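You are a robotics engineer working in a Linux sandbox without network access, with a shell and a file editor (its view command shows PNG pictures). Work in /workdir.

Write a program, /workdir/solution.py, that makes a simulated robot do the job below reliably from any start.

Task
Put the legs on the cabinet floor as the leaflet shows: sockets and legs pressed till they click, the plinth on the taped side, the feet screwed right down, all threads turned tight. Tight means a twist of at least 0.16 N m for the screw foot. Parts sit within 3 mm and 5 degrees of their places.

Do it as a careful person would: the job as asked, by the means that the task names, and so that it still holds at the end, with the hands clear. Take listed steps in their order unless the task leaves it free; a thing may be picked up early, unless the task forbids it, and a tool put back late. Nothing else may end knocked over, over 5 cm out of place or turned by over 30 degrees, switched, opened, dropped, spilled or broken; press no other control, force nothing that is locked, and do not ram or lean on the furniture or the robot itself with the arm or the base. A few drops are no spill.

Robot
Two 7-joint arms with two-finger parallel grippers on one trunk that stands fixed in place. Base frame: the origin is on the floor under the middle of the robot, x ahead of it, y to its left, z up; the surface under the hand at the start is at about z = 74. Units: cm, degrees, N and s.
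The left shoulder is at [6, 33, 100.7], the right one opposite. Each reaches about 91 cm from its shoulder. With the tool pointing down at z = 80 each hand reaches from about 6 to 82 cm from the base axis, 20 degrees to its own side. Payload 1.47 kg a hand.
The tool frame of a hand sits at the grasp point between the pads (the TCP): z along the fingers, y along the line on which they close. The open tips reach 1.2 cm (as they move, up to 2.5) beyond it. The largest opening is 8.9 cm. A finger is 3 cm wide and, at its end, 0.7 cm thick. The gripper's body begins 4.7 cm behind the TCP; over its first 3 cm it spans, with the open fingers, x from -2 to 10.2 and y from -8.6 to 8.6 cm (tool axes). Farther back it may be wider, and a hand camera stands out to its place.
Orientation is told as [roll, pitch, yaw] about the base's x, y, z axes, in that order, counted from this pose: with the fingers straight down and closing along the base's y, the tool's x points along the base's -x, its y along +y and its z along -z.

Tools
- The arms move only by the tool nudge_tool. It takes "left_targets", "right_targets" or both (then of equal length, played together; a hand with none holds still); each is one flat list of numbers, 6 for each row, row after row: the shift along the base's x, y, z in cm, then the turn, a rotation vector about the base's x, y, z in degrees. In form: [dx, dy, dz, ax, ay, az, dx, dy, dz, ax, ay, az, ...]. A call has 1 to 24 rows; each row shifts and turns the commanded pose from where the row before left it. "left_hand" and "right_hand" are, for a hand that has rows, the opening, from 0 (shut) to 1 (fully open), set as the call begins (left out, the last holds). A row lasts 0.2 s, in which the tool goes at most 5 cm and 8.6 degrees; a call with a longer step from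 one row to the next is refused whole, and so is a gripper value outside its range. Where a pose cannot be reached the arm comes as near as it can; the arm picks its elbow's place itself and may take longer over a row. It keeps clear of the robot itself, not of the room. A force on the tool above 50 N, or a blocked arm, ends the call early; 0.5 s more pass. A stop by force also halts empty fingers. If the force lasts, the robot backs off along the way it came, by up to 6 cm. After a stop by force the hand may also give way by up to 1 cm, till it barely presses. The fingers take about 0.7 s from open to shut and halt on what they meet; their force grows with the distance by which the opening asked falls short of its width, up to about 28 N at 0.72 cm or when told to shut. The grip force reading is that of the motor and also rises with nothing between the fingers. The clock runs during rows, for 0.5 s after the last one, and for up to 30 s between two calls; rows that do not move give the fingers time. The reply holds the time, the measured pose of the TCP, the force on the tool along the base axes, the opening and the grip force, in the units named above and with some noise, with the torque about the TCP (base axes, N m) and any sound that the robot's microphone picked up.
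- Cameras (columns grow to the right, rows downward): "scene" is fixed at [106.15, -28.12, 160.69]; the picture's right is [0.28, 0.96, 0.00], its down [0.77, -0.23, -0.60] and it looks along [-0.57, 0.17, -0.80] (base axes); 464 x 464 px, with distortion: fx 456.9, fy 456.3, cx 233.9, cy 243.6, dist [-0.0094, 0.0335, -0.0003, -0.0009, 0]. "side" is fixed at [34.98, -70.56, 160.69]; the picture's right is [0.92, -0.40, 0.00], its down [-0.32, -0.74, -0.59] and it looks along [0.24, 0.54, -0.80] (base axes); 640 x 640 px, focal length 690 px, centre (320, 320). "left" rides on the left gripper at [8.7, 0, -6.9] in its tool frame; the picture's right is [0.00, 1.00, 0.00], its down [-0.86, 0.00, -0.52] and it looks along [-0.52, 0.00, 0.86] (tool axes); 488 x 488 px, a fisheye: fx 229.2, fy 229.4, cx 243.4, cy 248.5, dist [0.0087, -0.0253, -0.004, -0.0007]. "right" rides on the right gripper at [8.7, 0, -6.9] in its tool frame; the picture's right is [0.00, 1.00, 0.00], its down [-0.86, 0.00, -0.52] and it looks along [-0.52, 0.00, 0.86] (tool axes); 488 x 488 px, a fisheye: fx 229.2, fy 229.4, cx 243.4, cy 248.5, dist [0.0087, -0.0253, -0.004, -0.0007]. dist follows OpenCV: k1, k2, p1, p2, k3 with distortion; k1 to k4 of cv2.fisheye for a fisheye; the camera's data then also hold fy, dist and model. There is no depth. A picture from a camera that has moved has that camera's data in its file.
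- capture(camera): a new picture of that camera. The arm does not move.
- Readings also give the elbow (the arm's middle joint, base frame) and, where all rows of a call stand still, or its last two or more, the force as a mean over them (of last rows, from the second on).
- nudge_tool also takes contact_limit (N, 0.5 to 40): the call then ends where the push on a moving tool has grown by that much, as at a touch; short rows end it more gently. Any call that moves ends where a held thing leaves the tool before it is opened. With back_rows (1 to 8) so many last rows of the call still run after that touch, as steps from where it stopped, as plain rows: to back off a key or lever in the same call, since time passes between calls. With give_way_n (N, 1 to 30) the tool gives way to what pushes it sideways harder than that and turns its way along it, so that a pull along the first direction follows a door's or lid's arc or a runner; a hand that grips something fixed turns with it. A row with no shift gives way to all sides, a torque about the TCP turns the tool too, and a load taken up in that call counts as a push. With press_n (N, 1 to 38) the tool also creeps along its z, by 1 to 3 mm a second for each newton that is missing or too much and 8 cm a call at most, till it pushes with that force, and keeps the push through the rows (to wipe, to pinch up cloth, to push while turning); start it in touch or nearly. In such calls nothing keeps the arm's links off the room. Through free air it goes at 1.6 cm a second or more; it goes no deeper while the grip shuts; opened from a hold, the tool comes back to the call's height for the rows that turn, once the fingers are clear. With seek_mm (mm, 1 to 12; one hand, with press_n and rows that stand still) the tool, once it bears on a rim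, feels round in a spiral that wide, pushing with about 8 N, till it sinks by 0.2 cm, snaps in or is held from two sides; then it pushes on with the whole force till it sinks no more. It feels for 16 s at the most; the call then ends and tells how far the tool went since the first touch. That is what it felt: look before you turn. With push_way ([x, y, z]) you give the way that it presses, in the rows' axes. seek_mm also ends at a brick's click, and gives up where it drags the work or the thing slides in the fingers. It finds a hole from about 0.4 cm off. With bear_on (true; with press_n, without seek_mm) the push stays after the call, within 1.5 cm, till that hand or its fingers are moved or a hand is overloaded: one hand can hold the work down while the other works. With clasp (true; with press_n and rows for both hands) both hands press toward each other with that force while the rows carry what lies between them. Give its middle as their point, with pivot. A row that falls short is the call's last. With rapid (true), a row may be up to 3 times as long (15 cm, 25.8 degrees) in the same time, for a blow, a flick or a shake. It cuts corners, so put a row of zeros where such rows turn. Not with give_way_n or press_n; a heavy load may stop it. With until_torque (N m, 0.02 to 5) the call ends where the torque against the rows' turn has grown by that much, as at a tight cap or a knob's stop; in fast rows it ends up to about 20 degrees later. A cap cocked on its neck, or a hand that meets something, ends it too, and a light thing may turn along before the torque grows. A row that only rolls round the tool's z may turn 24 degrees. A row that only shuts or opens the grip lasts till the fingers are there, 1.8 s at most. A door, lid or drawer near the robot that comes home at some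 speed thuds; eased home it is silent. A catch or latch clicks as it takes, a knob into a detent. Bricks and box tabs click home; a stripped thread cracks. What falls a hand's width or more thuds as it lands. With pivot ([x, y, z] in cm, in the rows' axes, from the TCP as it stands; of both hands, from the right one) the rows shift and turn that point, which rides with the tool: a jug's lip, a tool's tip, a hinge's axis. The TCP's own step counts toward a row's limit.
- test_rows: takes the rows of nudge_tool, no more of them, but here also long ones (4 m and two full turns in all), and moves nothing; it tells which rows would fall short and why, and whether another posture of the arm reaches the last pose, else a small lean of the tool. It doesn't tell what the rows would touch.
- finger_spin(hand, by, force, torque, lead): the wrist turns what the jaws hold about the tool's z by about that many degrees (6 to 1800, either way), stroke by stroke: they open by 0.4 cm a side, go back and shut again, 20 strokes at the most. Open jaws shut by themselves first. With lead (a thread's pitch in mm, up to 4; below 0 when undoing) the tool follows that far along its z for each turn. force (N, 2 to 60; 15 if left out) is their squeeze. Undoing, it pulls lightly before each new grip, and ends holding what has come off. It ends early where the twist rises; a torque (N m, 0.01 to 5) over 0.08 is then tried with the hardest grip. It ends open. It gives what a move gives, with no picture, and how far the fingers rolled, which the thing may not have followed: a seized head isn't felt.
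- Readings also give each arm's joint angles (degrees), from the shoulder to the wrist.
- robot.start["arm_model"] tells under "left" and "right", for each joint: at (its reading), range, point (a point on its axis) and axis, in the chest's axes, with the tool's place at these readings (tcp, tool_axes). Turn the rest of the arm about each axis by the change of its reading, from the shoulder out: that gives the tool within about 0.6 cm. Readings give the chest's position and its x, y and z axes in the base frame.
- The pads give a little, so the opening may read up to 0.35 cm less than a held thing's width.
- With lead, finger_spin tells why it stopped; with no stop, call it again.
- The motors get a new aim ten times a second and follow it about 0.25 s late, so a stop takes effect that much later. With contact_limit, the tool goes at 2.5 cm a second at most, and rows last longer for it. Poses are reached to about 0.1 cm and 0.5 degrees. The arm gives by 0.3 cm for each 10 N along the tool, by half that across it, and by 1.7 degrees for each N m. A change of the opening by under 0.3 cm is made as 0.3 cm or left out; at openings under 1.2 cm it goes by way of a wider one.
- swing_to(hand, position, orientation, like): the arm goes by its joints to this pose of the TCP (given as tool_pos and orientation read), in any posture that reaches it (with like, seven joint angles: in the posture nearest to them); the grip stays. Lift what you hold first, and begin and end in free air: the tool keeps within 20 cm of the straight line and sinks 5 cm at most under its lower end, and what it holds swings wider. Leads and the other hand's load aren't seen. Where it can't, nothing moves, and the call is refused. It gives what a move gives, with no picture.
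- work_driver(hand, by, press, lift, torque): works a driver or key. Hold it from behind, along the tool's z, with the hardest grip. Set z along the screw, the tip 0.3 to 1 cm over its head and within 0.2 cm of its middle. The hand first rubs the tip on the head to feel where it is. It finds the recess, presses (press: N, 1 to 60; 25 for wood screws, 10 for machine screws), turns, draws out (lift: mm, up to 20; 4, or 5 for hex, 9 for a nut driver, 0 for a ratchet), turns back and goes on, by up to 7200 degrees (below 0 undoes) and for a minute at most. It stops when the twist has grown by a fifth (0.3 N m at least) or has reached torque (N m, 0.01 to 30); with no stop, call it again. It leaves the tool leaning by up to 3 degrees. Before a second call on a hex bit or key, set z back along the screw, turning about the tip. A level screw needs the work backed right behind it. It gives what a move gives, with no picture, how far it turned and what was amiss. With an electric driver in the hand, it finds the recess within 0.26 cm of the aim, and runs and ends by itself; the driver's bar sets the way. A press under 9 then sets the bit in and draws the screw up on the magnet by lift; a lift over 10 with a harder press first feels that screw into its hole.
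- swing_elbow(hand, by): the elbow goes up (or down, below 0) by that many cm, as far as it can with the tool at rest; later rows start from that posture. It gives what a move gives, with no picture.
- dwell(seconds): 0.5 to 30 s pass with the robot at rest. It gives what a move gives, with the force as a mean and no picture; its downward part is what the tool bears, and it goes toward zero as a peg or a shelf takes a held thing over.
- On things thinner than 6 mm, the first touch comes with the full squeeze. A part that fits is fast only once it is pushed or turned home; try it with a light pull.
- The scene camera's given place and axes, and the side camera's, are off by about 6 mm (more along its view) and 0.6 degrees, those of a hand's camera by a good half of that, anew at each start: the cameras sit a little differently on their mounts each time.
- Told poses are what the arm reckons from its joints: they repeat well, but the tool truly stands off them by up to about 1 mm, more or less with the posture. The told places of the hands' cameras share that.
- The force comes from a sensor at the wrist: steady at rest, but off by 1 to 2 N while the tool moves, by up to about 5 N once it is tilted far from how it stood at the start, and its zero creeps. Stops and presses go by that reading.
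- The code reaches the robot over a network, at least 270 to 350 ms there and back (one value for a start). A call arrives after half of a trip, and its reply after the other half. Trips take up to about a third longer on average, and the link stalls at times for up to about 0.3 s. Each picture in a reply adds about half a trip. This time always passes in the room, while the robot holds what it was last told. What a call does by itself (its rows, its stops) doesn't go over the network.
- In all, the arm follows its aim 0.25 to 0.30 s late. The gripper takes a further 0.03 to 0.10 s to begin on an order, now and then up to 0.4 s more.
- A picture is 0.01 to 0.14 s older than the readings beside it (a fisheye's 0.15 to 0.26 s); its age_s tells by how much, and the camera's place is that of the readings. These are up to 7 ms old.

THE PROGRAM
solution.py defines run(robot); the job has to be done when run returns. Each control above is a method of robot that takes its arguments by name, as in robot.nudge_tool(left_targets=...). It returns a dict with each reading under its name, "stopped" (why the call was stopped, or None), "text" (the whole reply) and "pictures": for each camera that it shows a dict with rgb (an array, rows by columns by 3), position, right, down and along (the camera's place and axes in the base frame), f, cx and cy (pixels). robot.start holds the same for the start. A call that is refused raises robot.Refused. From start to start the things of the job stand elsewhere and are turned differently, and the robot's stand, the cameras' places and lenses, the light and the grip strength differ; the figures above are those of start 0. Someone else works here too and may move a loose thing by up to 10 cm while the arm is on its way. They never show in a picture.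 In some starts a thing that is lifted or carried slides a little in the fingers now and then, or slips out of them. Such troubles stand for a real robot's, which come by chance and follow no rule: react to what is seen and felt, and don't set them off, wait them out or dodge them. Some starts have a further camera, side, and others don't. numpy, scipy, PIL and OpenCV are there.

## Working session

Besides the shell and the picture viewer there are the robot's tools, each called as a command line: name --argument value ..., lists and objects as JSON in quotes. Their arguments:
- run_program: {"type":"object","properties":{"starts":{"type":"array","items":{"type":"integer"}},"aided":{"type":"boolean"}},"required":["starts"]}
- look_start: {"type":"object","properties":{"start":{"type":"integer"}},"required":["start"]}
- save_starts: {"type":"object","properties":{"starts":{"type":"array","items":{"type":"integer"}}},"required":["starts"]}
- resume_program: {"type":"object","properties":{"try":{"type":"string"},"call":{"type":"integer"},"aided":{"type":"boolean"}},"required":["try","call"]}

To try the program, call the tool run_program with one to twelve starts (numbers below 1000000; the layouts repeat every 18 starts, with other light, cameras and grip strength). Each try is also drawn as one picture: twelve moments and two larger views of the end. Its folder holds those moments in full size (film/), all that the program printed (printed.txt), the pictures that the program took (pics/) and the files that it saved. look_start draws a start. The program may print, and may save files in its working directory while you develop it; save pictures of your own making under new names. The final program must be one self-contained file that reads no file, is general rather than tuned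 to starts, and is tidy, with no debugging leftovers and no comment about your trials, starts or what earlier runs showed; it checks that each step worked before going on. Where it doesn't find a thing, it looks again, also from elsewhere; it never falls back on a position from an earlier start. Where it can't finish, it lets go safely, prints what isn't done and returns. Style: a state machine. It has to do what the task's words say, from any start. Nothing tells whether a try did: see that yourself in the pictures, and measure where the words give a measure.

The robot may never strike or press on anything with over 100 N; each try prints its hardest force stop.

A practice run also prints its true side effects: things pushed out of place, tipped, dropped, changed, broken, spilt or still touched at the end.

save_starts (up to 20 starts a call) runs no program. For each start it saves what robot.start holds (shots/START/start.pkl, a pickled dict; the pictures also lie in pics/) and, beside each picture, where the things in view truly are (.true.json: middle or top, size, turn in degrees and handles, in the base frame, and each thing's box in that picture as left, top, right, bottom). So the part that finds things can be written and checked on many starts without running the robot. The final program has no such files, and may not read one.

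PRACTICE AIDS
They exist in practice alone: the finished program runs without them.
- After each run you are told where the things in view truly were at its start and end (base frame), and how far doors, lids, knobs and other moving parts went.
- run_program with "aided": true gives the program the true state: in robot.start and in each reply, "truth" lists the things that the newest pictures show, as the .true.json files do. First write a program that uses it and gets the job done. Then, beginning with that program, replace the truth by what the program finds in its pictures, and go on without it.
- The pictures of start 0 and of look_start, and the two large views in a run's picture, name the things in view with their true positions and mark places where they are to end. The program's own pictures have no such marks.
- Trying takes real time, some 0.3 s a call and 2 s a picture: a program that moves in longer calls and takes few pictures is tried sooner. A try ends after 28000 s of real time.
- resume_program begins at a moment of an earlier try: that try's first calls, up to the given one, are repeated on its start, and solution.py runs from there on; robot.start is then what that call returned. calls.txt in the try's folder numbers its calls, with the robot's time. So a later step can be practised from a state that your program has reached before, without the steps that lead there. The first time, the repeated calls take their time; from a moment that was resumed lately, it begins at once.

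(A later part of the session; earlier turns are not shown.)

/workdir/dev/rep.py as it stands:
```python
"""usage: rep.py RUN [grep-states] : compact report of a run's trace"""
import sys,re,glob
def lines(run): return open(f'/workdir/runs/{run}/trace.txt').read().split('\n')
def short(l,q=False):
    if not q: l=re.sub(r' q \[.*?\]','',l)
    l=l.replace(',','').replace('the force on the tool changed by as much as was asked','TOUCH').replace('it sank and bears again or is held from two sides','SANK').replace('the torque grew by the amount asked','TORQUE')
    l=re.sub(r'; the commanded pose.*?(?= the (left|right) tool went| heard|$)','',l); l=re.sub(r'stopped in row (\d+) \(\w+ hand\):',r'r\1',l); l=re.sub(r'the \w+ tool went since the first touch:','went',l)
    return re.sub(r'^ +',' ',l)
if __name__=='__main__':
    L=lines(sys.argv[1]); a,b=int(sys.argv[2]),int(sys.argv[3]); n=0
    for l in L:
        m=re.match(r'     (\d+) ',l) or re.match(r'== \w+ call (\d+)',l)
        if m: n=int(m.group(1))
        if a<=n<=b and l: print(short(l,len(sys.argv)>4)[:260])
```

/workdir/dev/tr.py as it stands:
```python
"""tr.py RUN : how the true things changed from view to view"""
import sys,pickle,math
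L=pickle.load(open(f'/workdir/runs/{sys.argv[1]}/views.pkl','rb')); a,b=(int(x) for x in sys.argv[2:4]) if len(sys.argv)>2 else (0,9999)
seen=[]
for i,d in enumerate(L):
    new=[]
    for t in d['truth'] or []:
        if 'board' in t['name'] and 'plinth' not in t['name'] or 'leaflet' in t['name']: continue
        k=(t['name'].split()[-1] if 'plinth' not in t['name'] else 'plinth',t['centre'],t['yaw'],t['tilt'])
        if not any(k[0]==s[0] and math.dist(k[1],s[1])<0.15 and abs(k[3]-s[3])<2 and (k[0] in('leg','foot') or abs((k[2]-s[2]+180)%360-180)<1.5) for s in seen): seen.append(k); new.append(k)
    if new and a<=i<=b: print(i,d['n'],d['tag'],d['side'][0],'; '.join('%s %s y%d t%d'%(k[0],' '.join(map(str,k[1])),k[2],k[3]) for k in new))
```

```bash
cd /workdir/dev; for s in 5 7 8; do for n in $(grep "stopped in" ../runs/013_start$s/trace.txt | grep -v "changed by as much\|torque grew\|sank\|left the tool" | awk '{print $1}'); do echo "-- $s $n"; python rep.py 013_start$s $((n-5)) $((n+2)) | cut -c1-250 | grep -v "^ fit\|^ view"; done; done 2>&1 | head -70
```

```text
-- 5 207
 202 287.2 r nudge 13 contact=6 [68.01 -3.76 80.16] [0.1 9.9 -173.5] F [1.7 0.3 -1.7] T [0.02 -0.08 0.15] w 3.92 r9 TOUCH
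 203 304.8 r nudge 3 press_n=12 seek_mm=4 [68.41 -3.54 79.61] [-0.7 10.4 -175.9] F [-2.5 5.2 5.7] T [0.1 0.04 -0.12] w 3.92  went [0.4 0.21 -0.54]
== push_home call 203 clock 304.8
 204 306.3 r nudge 3  [68.41 -3.53 79.61] [-0.6 10.5 -175.9] F [-7.5 0.8 14.6] T [0.0 0.18 -0.1] w 3.92 
 205 307.7 r nudge 3  [68.39 -3.52 79.6] [-0.5 11.1 -176.0] F [-7.3 -1.0 21.0] T [-0.07 0.12 -0.08] w 3.92 
 206 309.1 r nudge 3  [68.43 -3.54 79.26] [-0.6 11.6 -176.0] F [-3.8 -0.4 22.6] T [-0.01 0.02 -0.02] w 3.92 
 207 310.5 r nudge 3  [68.32 -3.51 78.93] [-0.3 11.6 -175.9] F [1.0 0.6 -0.2] T [-0.12 0.06 0.0] w 3.92 r3 the force on the tool passed its limit at 50 N (the readings are from after the stop) heard: snap stops so far: 1 the hardest at 50 N
 208 311.9 r nudge 3  [68.32 -3.52 78.94] [-0.4 11.6 -175.9] F [-1.2 1.3 0.1] T [-0.31 0.15 0.04] w 3.92  stops so far: 1 the hardest at 50 N
 209 313.6 r nudge 3 right_h=0.66 [68.37 -3.57 78.86] [-0.5 11.6 -175.9] F [-0.3 0.2 0.2] T [-0.04 -0.04 -0.01] w 5.8  stops so far: 1 the hardest at 50 N
-- 5 263
 258 405.1 l nudge 13 contact=6 [51.23 -22.1 80.07] [-0.1 10.0 100.9] F [0.0 -0.1 0.7] T [0.04 0.02 0.1] w 3.89 r7 TOUCH
 259 422.6 l nudge 3 press_n=12 seek_mm=4 [50.91 -22.59 79.5] [-0.6 10.6 101.1] F [5.9 -1.8 5.6] T [-0.05 -0.22 -0.12] w 3.89  went [-0.35 -0.47 -0.57] stops so far: 1 the hardest at 50 N
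== push_home call 259 clock 422.6
 260 424.0 l nudge 3  [50.93 -22.61 79.5] [-0.3 10.3 101.2] F [-0.2 5.3 15.8] T [0.21 -0.01 -0.14] w 3.89  stops so far: 1 the hardest at 50 N
 261 425.4 l nudge 3  [50.93 -22.72 79.4] [-0.3 10.8 101.5] F [-0.6 3.5 21.4] T [0.17 0.03 0.06] w 3.89  stops so far: 1 the hardest at 50 N
 262 426.9 l nudge 3  [50.94 -22.74 79.3] [-0.3 11.3 101.5] F [-1.7 3.5 26.6] T [0.12 0.08 0.1] w 3.89  stops so far: 1 the hardest at 50 N
 263 428.2 l nudge 3  [50.92 -22.59 78.8] [0.0 11.0 101.7] F [-0.3 -0.1 1.3] T [0.04 0.16 0.07] w 3.89 r3 the force on the tool passed its limit at 50 N (the readings are from after the stop) heard: snap stops so far: 2 the hardest at 50 N
 264 429.6 l nudge 3  [50.92 -22.59 78.8] [0.0 11.0 101.7] F [0.3 -0.8 0.1] T [0.03 0.13 0.1] w 3.89  stops so far: 2 the hardest at 50 N
 265 431.3 l nudge 3 left_ha=0.66 [50.91 -22.58 78.8] [-0.5 11.3 101.6] F [0.0 -0.1 0.4] T [0.01 0.0 0.01] w 5.76  stops so far: 2 the hardest at 50 N
-- 7 111
 106 165.8 r nudge 13 contact=6 [67.06 -21.17 79.94] [-0.2 10.0 -178.9] F [0.0 0.0 0.1] T [0.0 -0.03 0.03] w 3.92 r8 TOUCH
 107 183.4 r nudge 3 press_n=12 seek_mm=4 [66.68 -20.64 79.55] [0.4 10.2 -178.9] F [-1.0 -1.3 9.8] T [-0.18 0.0 -0.02] w 3.92  went [-0.4 0.53 -0.39]
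== push_home call 107 clock 183.4
 108 184.9 r nudge 3  [66.67 -20.64 79.54] [0.3 10.3 -178.9] F [-4.3 -1.6 17.3] T [-0.07 0.12 -0.05] w 3.92 
 109 186.5 r nudge 3  [66.8 -20.65 79.39] [0.2 10.5 -178.9] F [-4.7 -2.1 23.8] T [-0.01 0.1 0.06] w 3.92 
 110 188.0 r nudge 3  [66.77 -20.66 79.34] [0.2 10.9 -178.9] F [-5.9 -2.0 30.0] T [-0.1 0.09 -0.03] w 3.92 
 111 189.4 r nudge 3  [66.63 -20.65 78.87] [0.0 10.2 -178.9] F [-0.1 0.0 2.2] T [0.1 0.16 0.11] w 3.92 r3 the force on the tool passed its limit at 52 N (the readings are from after the stop) heard: snap stops so far: 1 the hardest at 52 N
 112 190.9 r nudge 3  [66.62 -20.65 78.87] [0.0 10.3 -178.9] F [-0.8 -0.4 3.9] T [0.1 0.26 0.14] w 3.92  stops so far: 1 the hardest at 52 N
 113 192.6 r nudge 3 right_h=0.66 [66.61 -20.65 78.76] [0.2 10.8 -178.9] F [-0.2 0.0 0.4] T [-0.01 -0.03 0.0] w 5.81  stops so far: 1 the hardest at 52 N
-- 8 196
 191 351.9 l nudge 13 contact=6 [55.67 -8.67 79.75] [0.0 0.2 -175.4] F [0.2 0.1 -0.2] T [-0.04 0.03 0.17] w 3.92 r8 TOUCH
 192 369.4 l nudge 3 press_n=12 seek_mm=4 [56.41 -8.32 79.41] [-0.2 -0.4 -176.1] F [-3.1 5.2 7.0] T [0.0 0.12 -0.32] w 3.92  went [0.73 0.33 -0.39]
== push_home call 192 clock 369.4
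 193 371.0 l nudge 3  [56.41 -8.33 79.4] [-0.2 -0.3 -176.1] F [-4.7 6.1 14.7] T [0.12 0.16 -0.28] w 3.92 
 194 372.5 l nudge 3  [56.4 -8.3 79.38] [0.2 0.1 -175.9] F [-4.6 5.7 21.6] T [0.14 0.18 -0.2] w 3.92 
 195 374.0 l nudge 3  [56.38 -8.34 79.1] [0.5 0.3 -175.6] F [-2.8 4.1 25.1] T [0.13 0.24 -0.03] w 3.92 
 196 375.4 l nudge 3  [56.21 -8.31 78.59] [0.2 0.1 -175.7] F [-1.2 -0.3 0.2] T [0.22 0.18 0.25] w 3.92 r3 the force on the tool passed its limit at 50 N (the readings are from after the stop) heard: snap stops so far: 1 the hardest at 50 N
 197 376.9 l nudge 3  [56.25 -8.31 78.6] [0.4 0.0 -175.7] F [-2.4 0.1 0.0] T [0.04 0.07 0.06] w 3.92  stops so far: 1 the hardest at 50 N
 198 378.6 l nudge 3 left_ha=0.66 [56.29 -8.37 78.6] [0.5 0.5 -175.7] F [0.5 0.1 -0.1] T [-0.01 0.07 -0.01] w 5.8  stops so far: 1 the hardest at 50 N
```

```bash
cd /workdir/dev; python rep.py 013_start3 330 400 | cut -c1-170 | grep -v "^ view\|nudge [1-3]  "| head -70
```

```text
 330 590.4 r nudge 4  [64.22 -48.55 88.94] [0.2 -0.1 -173.9] F [0.1 0.0 -1.8] T [0.0 0.0 -0.01] w 1.47 
== carry call 330 clock 590.4
 333 595.4 r nudge 17  [49.98 -12.73 88.4] [0.2 0.0 89.5] F [0.0 -0.3 -1.7] T [0.04 -0.01 -0.01] w 1.47 
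== aim call 333 clock 595.4
 334 596.7 r dwell 0 seconds=0.5 [49.97 -12.76 88.41] [0.2 0.1 89.5] F [-0.1 -0.3 -1.7] T [0.04 -0.02 0.0] w 1.47 
 fit plinth 0.73 (49.91 -12.66 82.24 y-90.5 t0.2) moved [-0.04  0.11  0.01] [-0.  0.  0.] err [ 0.02  0.02 -0.07] true yaw -91.0 tilt 1
 fit plinth 0.56 (49.87 -12.74 81.82 y-90.5 t0.3) moved [-0.08  0.03  0.04] [-0.1  0.   0. ] err [-0.02 -0.05 -0.49] true yaw -91.0 tilt 1
 fit plinth 0.33 (49.91 -12.73 81.39 y-90.5 t0.2) moved [-0.04  0.04  0.01] [-0.  0.  0.] err [ 0.02 -0.05 -0.92] true yaw -91.0 tilt 1
 fit plinth 0.30 (49.95 -12.73 80.98 y-90.5 t0.2) moved [0.01 0.04 0.  ] [-0.  0.  0.] err [ 0.07 -0.05 -1.33] true yaw -91.0 tilt 1
 fit panel 0.75 (62.00 -12.84 75.81 y-90.8 t0.0) moved [0.1  0.14 0.  ] [ 0.   0.  -0.1] err [0.2  0.16 0.01] true yaw -91.0 tilt 0
== insert call 335 clock 596.7
 336 599.4 r nudge 4  [50.1 -12.74 87.11] [0.2 0.1 89.0] F [0.1 0.0 -2.0] T [0.0 0.01 -0.01] w 1.47 
 338 603.7 r nudge 21 contact=3 [50.08 -12.76 86.36] [0.3 0.1 89.0] F [-0.2 -0.3 -2.3] T [0.04 -0.03 -0.01] w 1.47 r12 TOUCH
 340 607.3 r nudge 16 contact=3 [50.13 -13.03 86.27] [-0.2 -0.2 89.0] F [0.1 -0.4 -2.0] T [0.06 0.01 -0.01] w 1.47 r8 TOUCH
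 342 610.6 r nudge 15 contact=3 [50.1 -12.54 86.31] [-0.3 -0.2 89.6] F [0.0 0.0 -1.8] T [0.01 0.0 0.0] w 1.47 r6 TOUCH
 344 613.9 r nudge 15 contact=3 [50.39 -12.8 86.32] [0.0 -0.2 89.1] F [-0.2 -0.8 -0.9] T [0.16 -0.04 0.0] w 1.47 r6 TOUCH
 346 617.5 r nudge 15 contact=3 [49.82 -12.8 86.12] [0.1 0.4 89.0] F [0.0 -0.1 -2.3] T [0.01 0.0 0.0] w 1.47 r8 TOUCH
 348 620.5 r nudge 14 contact=3 [50.03 -12.9 86.3] [0.4 -0.1 90.7] F [-0.5 -0.4 -1.8] T [0.03 -0.09 0.0] w 1.47 r5 TOUCH
 350 624.0 r nudge 15 contact=3 [50.15 -12.62 86.3] [-0.3 -0.1 87.9] F [-0.4 0.1 -0.1] T [0.16 -0.06 0.03] w 1.47 r7 TOUCH
 352 627.3 r nudge 15 contact=3 [50.38 -13.13 86.39] [0.3 0.2 89.3] F [-0.4 0.0 -0.5] T [0.13 -0.05 0.02] w 1.47 r6 TOUCH
 354 630.6 r nudge 16 contact=3 [50.43 -12.49 86.33] [-0.1 0.0 89.2] F [0.0 -0.6 -1.3] T [0.13 0.01 0.01] w 1.47 r6 TOUCH
 356 634.4 r nudge 15 contact=3 [49.73 -13.09 86.06] [-0.2 0.0 89.3] F [1.4 1.2 -1.2] T [0.08 -0.07 0.05] w 1.47 r9 TOUCH
 358 637.4 r nudge 14 contact=3 [49.84 -12.54 86.32] [-0.2 0.0 89.2] F [0.3 0.0 -1.3] T [0.08 0.0 0.0] w 1.47 r5 TOUCH
== retry call 358 clock 637.4
 359 639.2 r nudge 5  [49.74 -12.52 87.73] [-0.1 0.1 89.2] F [-0.1 -0.3 -1.9] T [0.04 -0.02 -0.01] w 1.47 
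 SETBACK the plinth missed its place
== aim call 360 clock 640.3
 361 641.7 r dwell 0 seconds=0.5 [49.81 -12.51 88.35] [-0.1 0.1 89.2] F [0.1 -0.4 -1.9] T [0.06 0.01 -0.01] w 1.47 
 fit plinth 0.67 (49.81 -12.41 82.23 y-90.8 t0.2) moved [0.03 0.   0.05] [-0.1  0.  -0. ] err [ 0.    0.07 -0.06] true yaw -91.0 tilt 0
 fit plinth 0.46 (49.73 -12.48 81.76 y-90.8 t0.2) moved [-0.05 -0.07  0.03] [-0.  0. -0.] err [-0.08 -0.01 -0.54] true yaw -91.0 tilt 0
 fit plinth 0.32 (49.78 -12.48 81.34 y-90.8 t0.2) moved [ 0.   -0.08  0.01] [-0.  0. -0.] err [-0.02 -0.02 -0.96] true yaw -91.0 tilt 0
 fit plinth 0.28 (49.82 -12.47 80.92 y-90.8 t0.2) moved [ 0.04 -0.06 -0.  ] [ 0. -0.  0.] err [ 0.01 -0.   -1.37] true yaw -91.0 tilt 0
 fit plinth 0.80 (49.82 -12.35 82.27 y-90.8 t0.1) moved [0.03 0.06 0.09] [ 0.1 -0.   0. ] err [ 0.01  0.11 -0.02] true yaw -91.0 tilt 0
 fit plinth 0.79 (49.82 -12.12 82.85 y-90.8 t3.4) moved [ 0.04  0.29 -0.03] [ 3.5 -0.   0. ] err [0.01 0.14 0.55] true yaw -91.0 tilt 0
 fit panel 0.72 (62.04 -12.86 75.81 y-90.8 t0.0) moved [ 0.04 -0.02  0.  ] [0. 0. 0.] err [0.24 0.14 0.01] true yaw -91.0 tilt 0
== insert call 362 clock 641.7
 363 644.3 r nudge 4  [50.0 -12.8 87.13] [0.3 0.3 89.2] F [-0.1 -0.3 -1.8] T [0.03 -0.02 0.0] w 1.47 
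 365 649.1 r nudge 22 contact=3 [50.03 -12.84 86.16] [0.3 0.3 89.3] F [-0.4 -0.4 -1.5] T [0.08 -0.03 0.02] w 1.47 r14 TOUCH
 367 652.4 r nudge 15 contact=3 [50.07 -13.08 86.22] [0.0 -0.1 89.0] F [-0.5 -0.4 -1.1] T [0.11 -0.01 0.05] w 1.47 r6 TOUCH
 369 655.6 r nudge 15 contact=3 [50.17 -12.61 86.29] [0.0 -0.1 88.9] F [-0.4 -0.4 -1.4] T [0.08 -0.05 0.0] w 1.47 r5 TOUCH
 371 658.7 r nudge 16 contact=3 [50.31 -12.91 86.42] [-0.1 0.4 89.4] F [-0.2 -0.3 -1.6] T [0.07 -0.02 0.01] w 1.47 r5 TOUCH
 373 662.6 r nudge 17 contact=3 [49.95 -12.88 86.03] [0.1 0.0 89.4] F [0.3 -0.6 -1.3] T [0.09 0.05 0.0] w 1.47 r9 TOUCH
 375 665.7 r nudge 14 contact=3 [50.07 -12.97 86.24] [0.0 0.1 90.4] F [-0.1 -0.6 -1.1] T [-0.02 -0.02 -0.01] w 1.47 r5 TOUCH
 377 668.9 r nudge 16 contact=3 [50.06 -12.66 86.31] [0.0 -0.1 87.7] F [-0.3 -0.2 -1.1] T [0.09 -0.04 0.01] w 1.47 r6 TOUCH
 379 672.3 r nudge 16 contact=3 [50.4 -13.23 86.31] [-0.4 0.0 89.4] F [0.2 -0.4 -1.7] T [0.07 0.03 0.01] w 1.47 r7 TOUCH
 381 675.6 r nudge 16 contact=3 [50.41 -12.49 86.4] [0.5 0.3 89.3] F [-0.2 -0.1 -1.2] T [0.11 -0.04 0.01] w 1.47 r6 TOUCH
 383 679.4 r nudge 17 contact=3 [49.8 -13.16 86.22] [0.0 0.2 88.9] F [0.4 0.4 -1.6] T [0.04 0.03 0.04] w 1.47 r9 TOUCH
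 385 682.8 r nudge 15 contact=3 [49.79 -12.56 86.3] [-0.1 0.0 89.4] F [0.1 -0.6 -1.1] T [0.14 -0.01 0.0] w 1.47 r6 TOUCH
== retry call 385 clock 682.8
 386 684.6 r nudge 5  [49.76 -12.62 87.68] [0.0 0.1 89.3] F [-0.1 -0.3 -2.1] T [0.04 0.0 -0.01] w 1.47 
 SETBACK the plinth missed its place
== aim call 387 clock 685.6
 388 686.9 r dwell 0 seconds=0.5 [49.71 -12.63 88.24] [0.0 0.2 89.3] F [-0.1 -0.5 -2.2] T [0.07 -0.02 0.0] w 1.47 
 fit plinth 0.65 (49.68 -12.51 82.16 y-90.7 t0.1) moved [-0.02 -0.02 -0.  ] [ 0. -0.  0.] err [-0.02  0.06  0.06] true yaw -91.0 tilt 0
 fit plinth 0.70 (49.84 -12.49 81.77 y-90.7 t0.2) moved [ 0.14 -0.    0.06] [-0.1  0.   0. ] err [ 0.14  0.09 -0.33] true yaw -91.0 tilt 0
 fit plinth 0.31 (49.65 -12.54 81.31 y-90.7 t0.1) moved [-0.05 -0.06  0.  ] [ 0. -0.  0.] err [-0.05  0.03 -0.79] true yaw -91.0 tilt 0
 fit plinth 0.28 (49.69 -12.53 80.91 y-90.7 t0.1) moved [-0.01 -0.05 -0.01] [ 0. -0. -0.] err [-0.01  0.04 -1.19] true yaw -91.0 tilt 0
 fit plinth 0.68 (49.69 -12.45 82.22 y-90.7 t0.4) moved [-0.02  0.04  0.06] [ 0.5 -0.  -0. ] err [-0.01  0.09  0.12] true yaw -91.0 tilt 0
 fit plinth 0.79 (49.71 -12.18 82.81 y-90.7 t4.0) moved [ 0.01  0.3  -0.05] [ 4.1 -0.1 -0. ] err [0.01 0.15 0.71] true yaw -91.0 tilt 0
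 fit panel 0.73 (62.02 -12.86 75.81 y-90.7 t0.0) moved [-0.02 -0.    0.  ] [0. 0. 0.] err [0.22 0.14 0.01] true yaw -91.0 tilt 0
== insert call 389 clock 686.9
 390 689.7 r nudge 4  [50.02 -12.83 86.39] [-0.1 4.4 89.4] F [-0.9 -0.3 -1.6] T [0.07 0.02 0.09] w 1.47 
 392 692.3 r nudge 22 contact=3 [50.09 -12.76 86.84] [-0.1 4.4 89.0] F [-0.2 -0.8 -2.0] T [0.11 0.01 0.01] w 1.47 r3 TOUCH
 394 696.9 r nudge 23 contact=3 [50.02 -13.0 85.71] [0.0 4.2 90.0] F [-0.4 0.8 -2.2] T [0.03 0.06 0.08] w 1.47 r13 TOUCH
 396 700.4 r nudge 16 contact=3 [50.07 -12.66 85.48] [0.2 4.2 88.9] F [-0.6 -1.0 -1.8] T [0.08 0.02 0.04] w 1.47 r7 TOUCH
 398 703.4 r nudge 15 contact=3 [50.25 -12.7 85.72] [-0.1 4.1 89.6] F [-2.8 -1.4 -0.6] T [0.12 0.05 0.22] w 1.52 r5 TOUCH
 400 707.2 r nudge 16 contact=3 [49.93 -12.74 85.43] [0.0 4.5 88.8] F [0.2 0.6 -2.0] T [0.0 0.05 0.02] w 1.47 r9 TOUCH
```

```bash
cd /workdir/dev; cat a2.py; for k in plinth socket; do python a2.py $k 013 | cut -c1-200; done
```

```text
import sys,re,glob
from rep import lines
kind=sys.argv[1]
for run in sorted(glob.glob('/workdir/runs/%s_*'%sys.argv[2])):
    run=run.split('/')[-1]; L=lines(run); st=None; mv=None; out=[]; res=[]
    for i,l in enumerate(L):
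        if l.startswith('== '): st=l.split()[1]
        if l.startswith('  move'):
            if mv and out: res.append(mv+' '+' | '.join(out[:2]))
            mv=None; out=[]
            if 'move '+kind in l:
                m=re.search(r'move \w+ (\w+) cost (\S+) site (\S+) \(.* y(\S+) t(\S+)\) \[.* y(\S+) l(\S+)\] \[.* y(\S+) l(\S+)\]',l)
                if m[3]!='None': mv='l%s'%(m[9])
        if mv and st=='aim' and 'fit '+kind in l and 'fit '+kind in L[i-1]:
            m=re.search(r'fit \w+ (\S+) .* t(\S+)\) moved \[(.*?)\].*err \[(.*)\] true yaw (\S+) tilt (\S+)',l)
            m0=re.search(r'fit \w+ (\S+) .* t(\S+)\) moved \[(.*?)\].*err \[(.*)\] true yaw (\S+) tilt (\S+)',L[i-1])
            if m:
                u=m if float(m[1])>float(m0[1])+0.15 else m0
                e=[float(x) for x in u[4].split()]
                out.append('%sT%s e%.1f,%.1f'%('S' if u is m else '',m[6],(e[0]**2+e[1]**2)**.5,e[2]))
        if mv and st=='insert' and 'seek' in l and out: out[-1]+=' k'
        if mv and 'SETBACK' in l and out: out[-1]+=' X'
        if mv and 'snap' in l and out: out[-1]+='*'
        if mv and l.startswith('== press'): out[-1]+=' P'
    if mv and out: res.append(mv+' '+' | '.join(out[:2]))
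    print(run[9:],'; '.join(res[:6]))
0 l0 T0 e0.1,0.0 | T0 e0.1,-0.5
1 l0 ST0 e0.1,-0.1 | T0 e0.1,-0.1
12 
14 
15 
17 l0 T0 e0.2,-0.0 | T0 e0.2,-0.5
0 l10 T0 e0.1,-0.0 | T0 e0.2,-0.5; l10 T0 e0.1,0.0 | T0 e0.2,-0.2; l0 T0 e0.0,-0.0 | T0 e0.2,-0.4; l0 T0 e0.2,0.1 | T0 e0.3,-0.4
1 l25 T0 e0.0,0.0 | T0 e0.1,-0.3; l10 T0 e0.0,-0.0 | T0 e0.1,-0.5; l0 T0 e0.1,0.1 | T0 e0.1,-0.4; l0 T0 e0.1,0.1 | T0 e0.1,-0.4
12 l10 T0 e0.1,0.1 | T0 e0.2,-0.3; l10 T0 e0.1,0.0 | T0 e0.2,-0.5; l0 T0 e0.1,-0.0 | T0 e0.3,-0.5; l0 T0 e0.1,0.1 | T0 e0.2,-0.3
14 l40 T2 e0.1,0.1 | T2 e0.1,-0.3; l20 T0 e0.1,-0.1 | T0 e0.1,-0.5; l10 T0 e0.1,-0.0 | T0 e0.0,-0.6; l0 T0 e0.1,0.0 | T0 e0.1,-0.4; l10 T11 e0.0,0.2 | T11 e0.2,-0.1; l0 T0 e0.1,-0.0 | T0 e0.1,-0.5
15 l10 T0 e0.2,0.1 | T0 e0.2,-0.3; l0 T0 e0.0,-0.0 | T0 e0.1,-0.4; l0 T0 e0.1,0.1 | T0 e0.2,-0.3; l0 T0 e0.1,-0.0 | T0 e0.1,-0.4
17 l10 T0 e0.1,0.2 | T0 e0.1,-0.3; l0 T0 e0.1,0.0 | T0 e0.2,-0.4; l0 T0 e0.1,0.0 | T0 e0.2,-0.4; l0 T0 e0.1,0.1 | T0 e0.1,-0.4
2 l20 T1 e0.1,-0.0 | T1 e0.2,-0.5; l10 T0 e0.1,-0.1 | T0 e0.2,-0.5; l10 T0 e0.1,0.0 | T0 e0.1,-0.4; l0 T0 e0.1,0.0 | T0 e0.2,-0.4
3 l15 T1 e0.1,0.1 | T1 e0.1,-0.4; l15 T0 e0.1,0.1 | T0 e0.1,-0.2; l0 T0 e0.1,-0.0 | T0 e0.1,-0.5; l0 T0 e0.1,0.0 | T0 e0.2,-0.3
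5 l10 ST6 e0.2,-0.1 | T6 e0.2,-0.1; l0 T0 e0.2,-0.0 | ST0 e0.3,-0.9; l10 T1 e0.1,0.1 | T1 e0.0,-0.4; l0 T0 e0.1,-0.0 | T0 e0.1,-0.5
7 l10 T0 e0.0,-0.0 | T0 e0.1,-0.4; l10 T0 e0.1,0.1 | T0 e0.1,-0.4; l0 T0 e0.0,-0.0 | T0 e0.1,-0.5; l0 T0 e0.1,0.0 | T0 e0.2,-0.4
8 l0 T0 e0.1,-0.0 | T0 e0.1,-0.5; l0 T0 e0.0,0.0 | T0 e0.1,-0.5; l0 T0 e0.1,0.0 | T0 e0.1,-0.4; l0 T0 e0.1,0.1 | T0 e0.2,-0.3
9 l20 T0 e0.0,0.1 | T0 e0.2,-0.2; l15 T0 e0.2,0.1 | T0 e0.2,-0.3; l15 T0 e0.1,0.1 | ST0 e0.1,-0.7; l0 T0 e0.1,0.1 | T0 e0.1,-0.3Traceback (most recent call last):
  File "/workdir/dev/a2.py", line 24, in <module>
    if mv and l.startswith('== press'): out[-1]+=' P'
                                        ~~~^^^^
IndexError: list index out of range
```

```bash
cd /workdir/dev; cat > a3.py <<'E'
"""usage: a3.py KIND RUNNO : per insertion: lean, true tilt, relative error (panel-part), k=seek, n touches, max force, *=click, X=miss"""
import sys,re,glob,numpy as np
from rep import lines
kind=sys.argv[1]; allrel=[]
for run in sorted(glob.glob('/workdir/runs/%s_*'%sys.argv[2]),key=lambda r:int(r.split('start')[1])):
    run=run.split('/')[-1]; st=None; mv=None; res=[]; cur=None
    for l in lines(run):
        if l.startswith('== '):
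            st=l.split()[1]
            if st=='aim' and mv: cur=dict(mv=mv,fits=[],k='',n=0,f=0,rel=None); res.append(cur)
            if st in('choose','survey','recover'): cur=None
        if l.startswith('  move'):
            m=re.search(r'move (\w+) (\w+) cost (\S+) site (\S+) .* l(\S+)\] \[.* l(\S+)\]',l); mv=m[2][0]+m[6] if m[1]==kind and m[4]!='None' else None
        if cur is None: continue
        m=re.search(r'fit (\w+) (\S+) \(.* y(\S+) t.*err \[(.*)\] true yaw (\S+) tilt (\S+)',l)
        if m and st=='aim':
            e=np.array(m[4].split(),float)
            if m[1]==kind: cur['fits'].append((float(m[2])-0.12*bool(cur['fits']),e,m[6]))
            elif cur['fits']: b=max(cur['fits'],key=lambda f:f[0]); cur['rel']=(e-b[1])[:2]; cur['t']=b[2]
        if st=='insert' and 'seek' in l: w=re.search(r'first touch: \[(.*?)\]',l); cur['k']+=' k'+('(%s)'%','.join('%.1f'%x for x in eval(w[1])) if w else '')
        if st=='insert' and 'contact' in l: cur['n']+=1
        m=re.search(r' F \[(.*?)\]',l)
        if m and st=='push_home': cur['f']=max(cur['f'],eval(m[1])[2],50*('passed its limit' in l))
        if 'snap' in l: cur['k']+='*'
        if 'SETBACK' in l: cur['k']+=' X'
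    allrel+=[c['rel'] for c in res if c['rel'] is not None]
    print(run[9:],'; '.join('%s%s%s%s f%.0f'%(c['mv'],' T%s %.1f,%.1f'%(c['t'],*c['rel']) if c['rel'] is not None else '',' n%d'%c['n'] if c['n']>1 else '',c['k'],c['f']) for c in res))
if allrel: print('mean',np.mean(allrel,0).round(2),'sd',np.std(allrel,0).round(2))
E
for k in plinth socket leg foot; do python a3.py $k 013 | cut -c1-260; done
```

```text
0 r0 T0 -0.1,-0.1 n2 f8
1 r0 T0 -0.0,-0.0 n6 f7
2 r0 T5 -0.0,0.0 n2 f0
3 r0 T1 0.2,0.1 n11 X f0; r0 T0 0.2,0.0 n11 X f0; r0 T0 0.2,-0.0 n8 f7
5 r0 T0 -0.1,0.0 n2 f8
7 
8 r0 T0 -0.1,-0.0 n2 f7
9 r0 T0 -0.1,-0.1 n2 f6
12 
14 
15 
17 r0 T0 0.1,-0.0 n2 f9
mean [ 0.04 -0.01] sd [0.12 0.07]
0 r10 T0 0.0,-0.1 k(-0.3,-0.6,-0.6)* f19; l10 T0 0.0,-0.1 k(-0.5,-0.3,-0.7)* f24; r0 T0 -0.1,0.1* f15; l0 T0 0.0,-0.1 k(-0.5,-0.2,-0.5)* f20
1 l25 T0 0.1,-0.1 k(-0.5,-0.5,-0.4)* f21; l10 T0 0.0,-0.2 k(-0.1,0.3,-0.7)* f16; l0 T0 0.1,-0.1 k(0.2,0.1,-0.5)* f18; l0 T0 0.1,0.0 k(0.2,-0.2,-0.5)* f29
2 r20 T1 0.1,0.1 k(-0.4,-0.3,-0.6)* f0; r10 T0 0.0,-0.1 k(-0.1,0.1,-0.6)* f15; l10 T0 0.1,0.0 k(0.7,0.2,-0.4)* f27; r0 T0 0.0,0.1 k(-0.1,0.3,-0.4)* f28
3 r15 T1 -0.0,0.1 k(0.5,0.1,-0.5)* f16; l15 T0 0.0,-0.1 k(-0.5,-0.1,-0.8)* f20; r0 T0 0.1,0.1 k(-0.1,0.6,-0.4)* f29; l0 T0 0.1,0.0 k(-0.0,0.1,-0.5)* f22
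5 l10 X f0; r10 T6 0.1,0.0 k(0.4,0.2,-0.5)* f50; r0 T0 0.0,0.0 k(-0.1,-0.7,-0.5)* f30; l10 T1 -0.0,0.0 k(-0.3,-0.5,-0.6)* f50; l0 T0 0.1,0.0 k(0.6,0.1,-0.4)* f30
7 r10 T0 -0.0,-0.0 k(-0.4,0.5,-0.4)* f50; l10 T0 0.1,-0.1 k(0.2,-0.4,-0.7)* f17; r0 T0 0.0,0.0 k(-0.5,-0.2,-0.4)* f26; l0 T0 0.1,0.1 k(0.0,0.1,-0.5)* f19
8 l0 T0 0.0,0.1 k(-0.3,0.1,-0.4)* f28; r0 T0 -0.0,-0.0 k(-0.1,0.1,-0.6)* f22; r0 T0 0.0,0.1 k(-0.7,0.4,-0.4)* f30; l0 T0 0.1,0.1 k(0.7,0.3,-0.4)* f50
9 r20 T0 0.0,-0.1 k(-0.3,0.2,-0.4)* f23; l15 T0 0.0,-0.1 k(-0.5,-0.3,-0.5)* f26; l15 T0 -0.0,-0.1 k(-0.4,-0.5,-0.4)* f28; l0 T0 0.0,0.1 k(-0.4,-0.4,-0.3)* f19
12 l10 T0 0.1,0.0 k(-0.5,-0.4,-0.6)* f20; r10 T0 0.0,0.1 k(-0.3,-0.6,-0.7)* f21; r0 T0 0.1,0.0 k(-0.4,-0.4,-0.3)* f24; l0 T0 0.1,0.0 k(-0.4,-0.3,-0.5)* f15
14 r40 T2 0.1,0.0 k(0.1,0.5,-0.5)* f26; l20 T0 0.0,-0.0 k(0.6,0.4,-0.4)* f29; l10 T0 0.0,0.1 k(-0.5,-0.2,-0.5)* f22; l0 T0 0.1,0.1 k(-0.1,-0.6,-0.2) X f0; l0 T21 0.2,0.1 k(-0.3,-0.2,-0.1) X f0; l0 T22 0.2,0.0 k(0.2,-0.5,-0.3) X f0; l0 T23 0.3,0.1 k(-0.3,0.1,-0
15 r10 T0 0.1,0.0 k(-0.4,-0.4,-0.4)* f22; r0 T0 0.0,-0.1 k(-0.5,-0.0,-0.5)* f22; r0 T0 -0.0,0.0 k(0.1,0.2,-0.4)* f31; l0 T0 -0.0,0.0 k(-0.5,-0.3,-0.4)* f17
17 r10 T0 -0.1,-0.0 k(-0.6,0.1,-0.5)* f24; l0 T0 -0.1,0.0* f19; l0 T0 -0.1,-0.0 k(0.2,-0.5,-0.5)* f1; r0 T0 -0.1,0.0 k(-0.0,-0.7,-0.7)* f18
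mean [0.03 0.  ] sd [0.08 0.07]
0 r42 T0 -0.2,0.0* f25; r0 T0 -0.1,0.0* f25; l0 T1 -0.1,0.0* f19; r0 T0 -0.0,-0.0* f23
1 l10 T1 -0.1,0.0* f18; l42 T1 0.1,-0.1 k(-0.1,0.1,-2.0)* f29; l0 T1 -0.1,0.0* f28; l0 T1 -0.1,0.0* f18
2 r36 T0 0.0,-0.0* f23; r10 T0 0.0,0.0* f30; r0 T1 -0.0,0.1* f27; l0 T0 -0.1,0.1* f23
3 l42 T1 0.2,0.2* f25; l0 T1 0.1,-0.0* f24; r0 T1 0.0,0.0* f28; r0 T0 -0.0,0.0* f28
5 l42 T0 -0.0,0.1* f30; r0 T0 -0.1,0.1* f28; l0 T0 0.1,0.1* f24; r0 T0 0.0,0.1* f25
7 r0 T1 -0.1,0.1* f25; l0 T0 -0.0,0.1* f25; r0 T1 0.0,0.1* f30
8 l36 T1 -0.2,0.0* f28; l0 T1 0.0,-0.1* f24; r0 T0 -0.1,-0.0* f23; r0 T1 -0.0,0.0* f20
9 r36 T1 -0.2,-0.0 k(-0.0,0.1,-0.0)* f17; l15 T1 0.1,0.0* f29; r10 T1 -0.0,0.0* f20; l0 T1 0.0,0.0* f32
12 r0 T0 -0.2,0.1* f17; l0 T0 0.0,-0.0* f25; r0 T0 -0.1,0.1* f25
14 
15 l0 T1 -0.2,0.0* f27; r0 T0 -0.0,-0.0* f18; r0 T0 -0.0,0.0* f28
17 r42 T0 0.0,-0.1* f36; r0 T0 -0.0,-0.0* f23; l0 T0 0.1,0.0* f29; r0 T1 0.0,0.0* f24
mean [-0.03  0.02] sd [0.08 0.06]
0 r0 T0 0.0,-0.1 f0; r0 T0 0.0,-0.0 f0; r0 T1 -0.0,0.0 f0; r0 T0 0.1,0.1 f0
1 r25 T0 -0.1,0.0 f0; r10 T0 -0.0,-0.0 f0; r0 T0 0.0,-0.0 f0; r0 T0 -0.0,-0.1 f0
2 r0 T0 0.0,-0.1 f0; r0 T2 -0.0,-0.0 f0; r0 T0 0.0,0.0 f1; r10 T0 0.0,0.0 f0
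3 r10 T0 0.1,0.1 k(-0.1,0.0,-0.3) f0; r0 T0 0.0,0.2 f0; r0 T0 0.0,0.1 k(0.0,0.0,-0.2) f0; r0 T0 0.2,0.1 k(-0.3,-0.1,-0.4) f0
5 r10 T1 0.1,0.1 f0; r0 T0 0.0,0.0 f0; r0 T0 0.1,0.1 f0; r0 T0 0.1,0.2 f1
7 
8 r0 T1 0.1,0.1 f0; r0 T1 -0.0,0.1 f0; r0 T0 0.1,0.1 f0; r0 T0 0.1,0.0 f0
9 r30 T0 -0.0,-0.1 f0; r10 T0 0.0,0.1 f1; r0 T0 0.1,0.2 f1; r0 T0 0.1,0.0 f1
12 
14 
15 
17 r20 T1 -0.1,-0.1 f1
mean [0.04 0.03] sd [0.07 0.08]
```

```bash
cd /workdir/dev; cat > a4.py <<'E'
import sys,re,glob,numpy as np
from rep import lines
for run in sorted(glob.glob('/workdir/runs/%s_*'%sys.argv[1]),key=lambda r:int(r.split('start')[1])):
    run=run.split('/')[-1]; st=None; mv=None; out=[]
    for l in lines(run):
        if l.startswith('== '): st=l.split()[1]
        if l.startswith('  move'): mv='move socket' in l
        m=re.match(r'     (\d+) \S+ . nudge (\d+) (.*?)\[(.*?)\] \[.*?\] F \[(.*?)\] T \[(.*?)\]',l)
        if mv and m and st=='insert':
            z=eval(m[4])[2]; F=eval(m[5])
            if 'contact' in m[3]: out.append('| %.2f F%.0f r%s'%(z-z0+2.1,F[2],re.search(r'row (\d+)',l)[1] if 'row' in l else '-'))
            elif 'seek' in m[3]: out.append('>%.2f%s'%(z-z0+2.1,'S' if 'sank' in l else 'D' if 'drag' in l else ''))
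            else: z0=z
        if mv and m and st=='push_home' and '_h' in m[3]: out.append('=%.2f'%(eval(m[4])[2]-z0+2.1))
    print(run[9:],' '.join(out[:12]))
E
python a4.py 013; python rep.py 013_start0 98 112 | cut -c1-200; python rep.py 013_start14 0 9999 | grep -v "^ [0-9]\|^ view\|^ fit\|^ leg\|^ foot\|^ board\|^ plinth"| tail -42 | cut -c1-200; python rep.py 013_start14 0 9999 | tail -4 | cut -c1-300
```

```text
0 | 0.96 F-2 r7 >0.21 =0.06 | 0.93 F1 r7 >0.30 =-0.29 | 0.58 F-2 r9 =0.15 | 0.89 F1 r8 >0.42 =-0.20
1 | 0.80 F-0 r9 >0.36 =-0.15 | 1.16 F1 r7 >0.53S =0.10 | 0.79 F-0 r9 >0.25 =0.06 | 1.06 F1 r7 >0.57 =-0.12
2 | 0.77 F-1 r9 >0.11 =0.09 | 1.05 F2 r8 >0.48S =-0.01 | 0.87 F-0 r9 >0.45 =-0.16 | 0.80 F-0 r8 >0.36 =-0.24
3 | 0.66 F-3 r9 >0.10 =0.08 | 1.07 F1 r7 >0.26 =0.03 | 0.88 F0 r8 >0.44 =-0.06 | 0.71 F-2 r9 >0.27 =0.02
5 | 0.65 F-2 r9 >0.10 =-0.65 | 1.14 F1 r8 >0.63 =-0.01 | 1.05 F1 r7 >0.48 =-0.22 | 0.92 F-0 r8 >0.51 =-0.13
7 | 0.87 F0 r8 >0.48 =-0.31 | 1.01 F0 r8 >0.37 =0.00 | 0.88 F-1 r8 >0.47 =-0.07 | 0.77 F-1 r8 >0.33 =-0.07
8 | 0.85 F0 r8 >0.43 =-0.19 | 1.01 F-1 r6 >0.21 =-0.07 | 0.89 F1 r8 >0.43 =-0.19 | 0.81 F-0 r8 >0.47 =-0.34
9 | 0.63 F-2 r9 >0.23 =-0.21 | 0.90 F-0 r8 >0.47 =-0.15 | 0.86 F-0 r8 >0.45 =-0.15 | 0.85 F-0 r8 >0.49 =-0.06
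12 | 0.91 F-1 r7 >0.30 =-0.02 | 1.01 F1 r8 >0.37 =-0.10 | 0.88 F0 r8 >0.53 =-0.16 | 0.82 F-1 r8 >0.26 =0.09
14 | 0.89 F1 r8 >0.37 =-0.26 | 1.00 F1 r8 >0.42 =-0.22 | 0.74 F0 r9 >0.29 =0.03 | 2.08 F0 r3 >1.83 | 0.80 F1 r9
15 | 0.90 F-0 r8 >0.47 =-0.16 | 0.93 F-0 r7 >0.17 =-0.06 | 0.91 F1 r8 >0.53 =-0.21 | 0.66 F-2 r9 >0.12 =-0.00
17 | 0.90 F0 r8 >0.40 =-0.25 | 0.57 F0 r9 =-0.03 | 0.65 F1 r10 >0.11S =0.11 | 1.05 F1 r6 >0.15 =0.01
 98 146.7 r nudge 5  [52.53 19.38 81.01] [0.0 10.2 -179.9] F [0.2 0.1 -0.2] T [0.0 0.02 0.0] w 3.91 
 99 148.2 r nudge 3  [52.5 19.32 84.58] [0.0 10.2 -179.9] F [0.5 -0.2 -0.3] T [0.04 0.06 0.01] w 3.91 
== carry call 99 clock 148.2
 102 153.5 r nudge 18  [61.59 -25.54 84.0] [0.0 10.3 176.3] F [0.0 0.1 0.1] T [0.01 0.0 0.0] w 3.91 
== aim call 102 clock 153.5
 103 154.8 r dwell 0 seconds=0.5 [61.6 -25.53 84.03] [0.0 10.3 176.3] F [0.1 0.0 0.0] T [0.01 0.02 0.0] w 3.91 
 view 17
 fit socket 0.86 (61.81 -25.54 80.83 y86.3 t0.3) moved [-0.    0.01  0.08] [-0. -0.  0.] err [-0.1   0.06 -0.02] true yaw -94.0 tilt 0
 fit socket 0.37 (61.73 -25.50 80.31 y86.3 t0.3) moved [-0.08  0.04  0.01] [0. 0. 0.] err [-0.17  0.1  -0.54] true yaw -94.0 tilt 0
 fit socket 0.17 (61.77 -25.52 79.91 y86.3 t0.3) moved [-0.04  0.02  0.01] [0. 0. 0.] err [-0.13  0.08 -0.94] true yaw -94.0 tilt 0
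 fit socket 0.15 (61.80 -25.55 79.50 y86.3 t0.3) moved [-0.01 -0.    0.  ] [0. 0. 0.] err [-0.11  0.05 -1.35] true yaw -94.0 tilt 0
 fit panel 0.97 (55.04 -15.55 75.80 y86.4 t0.0) moved [0.02 0.05 0.  ] [0.  0.  0.1] err [-0.06 -0.05  0.  ] true yaw 86.0 tilt 0
== insert call 104 clock 154.8
 105 157.3 r nudge 4  [61.64 -25.53 81.04] [0.0 10.3 175.3] F [0.0 0.0 -0.2] T [0.02 -0.01 0.0] w 3.91 
 106 159.6 r nudge 13 contact=6 [61.71 -25.47 79.9] [0.0 10.3 175.9] F [0.8 0.8 -1.5] T [0.0 -0.04 0.15] w 3.91 r7 TOUCH
 107 177.0 r nudge 3 press_n=12 seek_mm=4 [61.43 -26.02 79.15] [-0.2 11.6 176.0] F [5.2 -3.5 8.2] T [-0.02 -0.21 -0.21] w 3.91  went [-0.27 -0.56 -0.63]
== push_home call 107 clock 177.0
 108 178.5 r nudge 3  [61.45 -25.97 79.01] [0.0 11.4 176.1] F [-3.9 -3.1 19.1] T [-0.14 -0.06 -0.25] w 3.91  heard: snap
 109 179.9 r nudge 3  [61.44 -25.96 79.01] [0.1 11.5 176.0] F [3.6 -3.9 9.1] T [0.07 -0.26 -0.11] w 3.91 
 110 182.1 r nudge 3 right_h=0.66 [61.44 -25.97 79.0] [0.1 11.5 176.0] F [0.0 0.2 0.1] T [0.0 -0.01 0.0] w 5.79 
 111 183.5 r nudge 3  [60.8 -25.63 83.21] [0.3 9.9 177.0] F [0.0 -0.1 -0.1] T [0.03 0.0 0.01] w 5.79 
== choose call 111 clock 183.5
 move socket left cost 0.4 site 1 (67.50 19.16 76.40 y90.1 t0.0) [67.31 19.16 79.68 y-180 l10] [62.93 -6.52 79.08 y176 l10] 0.6s
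== pick call 111 clock 183.5
== finish call 644 clock 1197.4
== put_back call 644 clock 1197.4
== finish call 644 clock 1197.4
== put_back call 644 clock 1197.4
== finish call 644 clock 1197.4
== put_back call 644 clock 1197.4
== finish call 644 clock 1197.4
== put_back call 644 clock 1197.4
== finish call 644 clock 1197.4
== put_back call 644 clock 1197.4
== finish call 644 clock 1197.4
== put_back call 644 clock 1197.4
== finish call 644 clock 1197.4
== put_back call 644 clock 1197.4
== finish call 644 clock 1197.4
== put_back call 644 clock 1197.4
== finish call 644 clock 1197.4
== put_back call 644 clock 1197.4
== finish call 644 clock 1197.4
== put_back call 644 clock 1197.4
== finish call 644 clock 1197.4
== put_back call 644 clock 1197.4
== finish call 644 clock 1197.4
== put_back call 644 clock 1197.4
== finish call 644 clock 1197.4
== put_back call 644 clock 1197.4
== finish call 644 clock 1197.4
== put_back call 644 clock 1197.4
== finish call 644 clock 1197.4
== put_back call 644 clock 1197.4
== finish call 644 clock 1197.4
== put_back call 644 clock 1197.4
== finish call 644 clock 1197.4
== put_back call 644 clock 1197.4
== finish call 644 clock 1197.4
== put_back call 644 clock 1197.4
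== finish call 644 clock 1197.4
== put_back call 644 clock 1197.4
== finish call 644 clock 1197.4
== put_back call 644 clock 1197.4
== finish call 644 clock 1197.4
== put_back call 644 clock 1197.4
== finish call 644 clock 1197.4
== put_back call 644 clock 1197.4
== finish call 644 clock 1197.4
== put_back call 644 clock 1197.4
```

```bash
cd /workdir/dev; ls -la ../runs/013_start14/; awk '!/call 644/ || !seen[$0]++' ../runs/013_start14/trace.txt > /tmp/t && mv /tmp/t ../runs/013_start14/trace.txt; grep -n "SETBACK\|  move" ../runs/013_start14/trace.txt | cut -c1-190; python tr.py 013_start14 14 200 | cut -c1-160 | head -30
```

```text
total 34636
drwxr-xr-x  4 agent agent     4096 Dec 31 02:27 .
drwxr-xr-x 43 agent agent     4096 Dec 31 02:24 ..
drwxr-xr-x  2 agent agent    36864 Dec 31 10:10 .link
drwxr-xr-x  2 agent agent    12288 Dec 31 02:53 pics
-rw-r--r--  1 agent agent  3171021 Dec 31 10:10 printed.txt
-rw-r--r--  1 agent agent    97754 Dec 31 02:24 solution.py
-rw-r--r--  1 agent agent 29970895 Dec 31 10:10 trace.txt
-rw-r--r--  1 agent agent  2150357 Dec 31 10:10 views.pkl
75:  move socket right cost 7.3 site 3 (55.40 29.33 76.40 y90.1 t0.0) [54.55 29.33 79.88 y-180 l35] [76.16 -13.44 79.27 y179 l35] 1.0s
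89:  SETBACK the right arm stopped: stopped in row 14 (right hand): the held thing left the tool; the commanded pose is now the measured one
158:  move socket right cost 6.0 site 3 (71.63 0.02 77.00 y53.4 t24.0) [71.95 -0.22 80.61 y143 l16] [75.92 -13.43 79.25 y179 l40] 0.9s
194:  move socket left cost 1.8 site 2 (77.61 29.32 76.40 y90.1 t0.0) [77.23 29.32 79.82 y-180 l20] [76.82 5.56 79.22 y179 l20] 0.7s
231:  move socket left cost 0.6 site 1 (70.20 29.32 76.40 y90.1 t0.0) [70.01 29.32 79.68 y-180 l10] [60.87 -13.15 79.07 y-180 l10] 0.4s
263:  move socket left cost 0.0 site 0 (62.79 29.31 76.40 y90.1 t0.0) [62.79 29.31 79.46 y-180 l0] [61.27 6.45 78.85 y180 l0] 0.2s
291:  SETBACK the socket missed its place
309:  SETBACK the socket missed its place
327:  SETBACK the socket missed its place
352:  SETBACK the socket is not in the fingers
421:  move socket left cost 0.7 site 0 (60.05 5.78 77.00 y76.0 t24.0) [61.17 5.50 80.07 y166 l14] [60.00 5.76 79.07 y-179 l10] 0.4s
451:  SETBACK the socket missed its place
467:  SETBACK the socket is not in the fingers
536:  move socket left cost 0.0 site 0 (60.35 5.73 76.90 y23.0 t0.0) [60.35 5.73 79.96 y113 l0] [60.20 5.76 78.85 y-179 l0] 0.2s
566:  SETBACK the socket missed its place
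584:  SETBACK the socket missed its place
602:  SETBACK the socket missed its place
620:  SETBACK the socket missed its place
692:  move socket left cost 0.0 site 0 (60.35 5.95 76.90 y22.0 t0.0) [60.35 5.95 79.96 y-158 l0] [60.19 5.77 78.85 y91 l0] 0.2s
722:  SETBACK the socket missed its placeTraceback (most recent call last):
  File "/workdir/dev/tr.py", line 3, in <module>
    L=pickle.load(open(f'/workdir/runs/{sys.argv[1]}/views.pkl','rb')); a,b=(int(x) for x in sys.argv[2:4]) if len(sys.argv)>2 else (0,9999)
EOFError: Ran out of input
```

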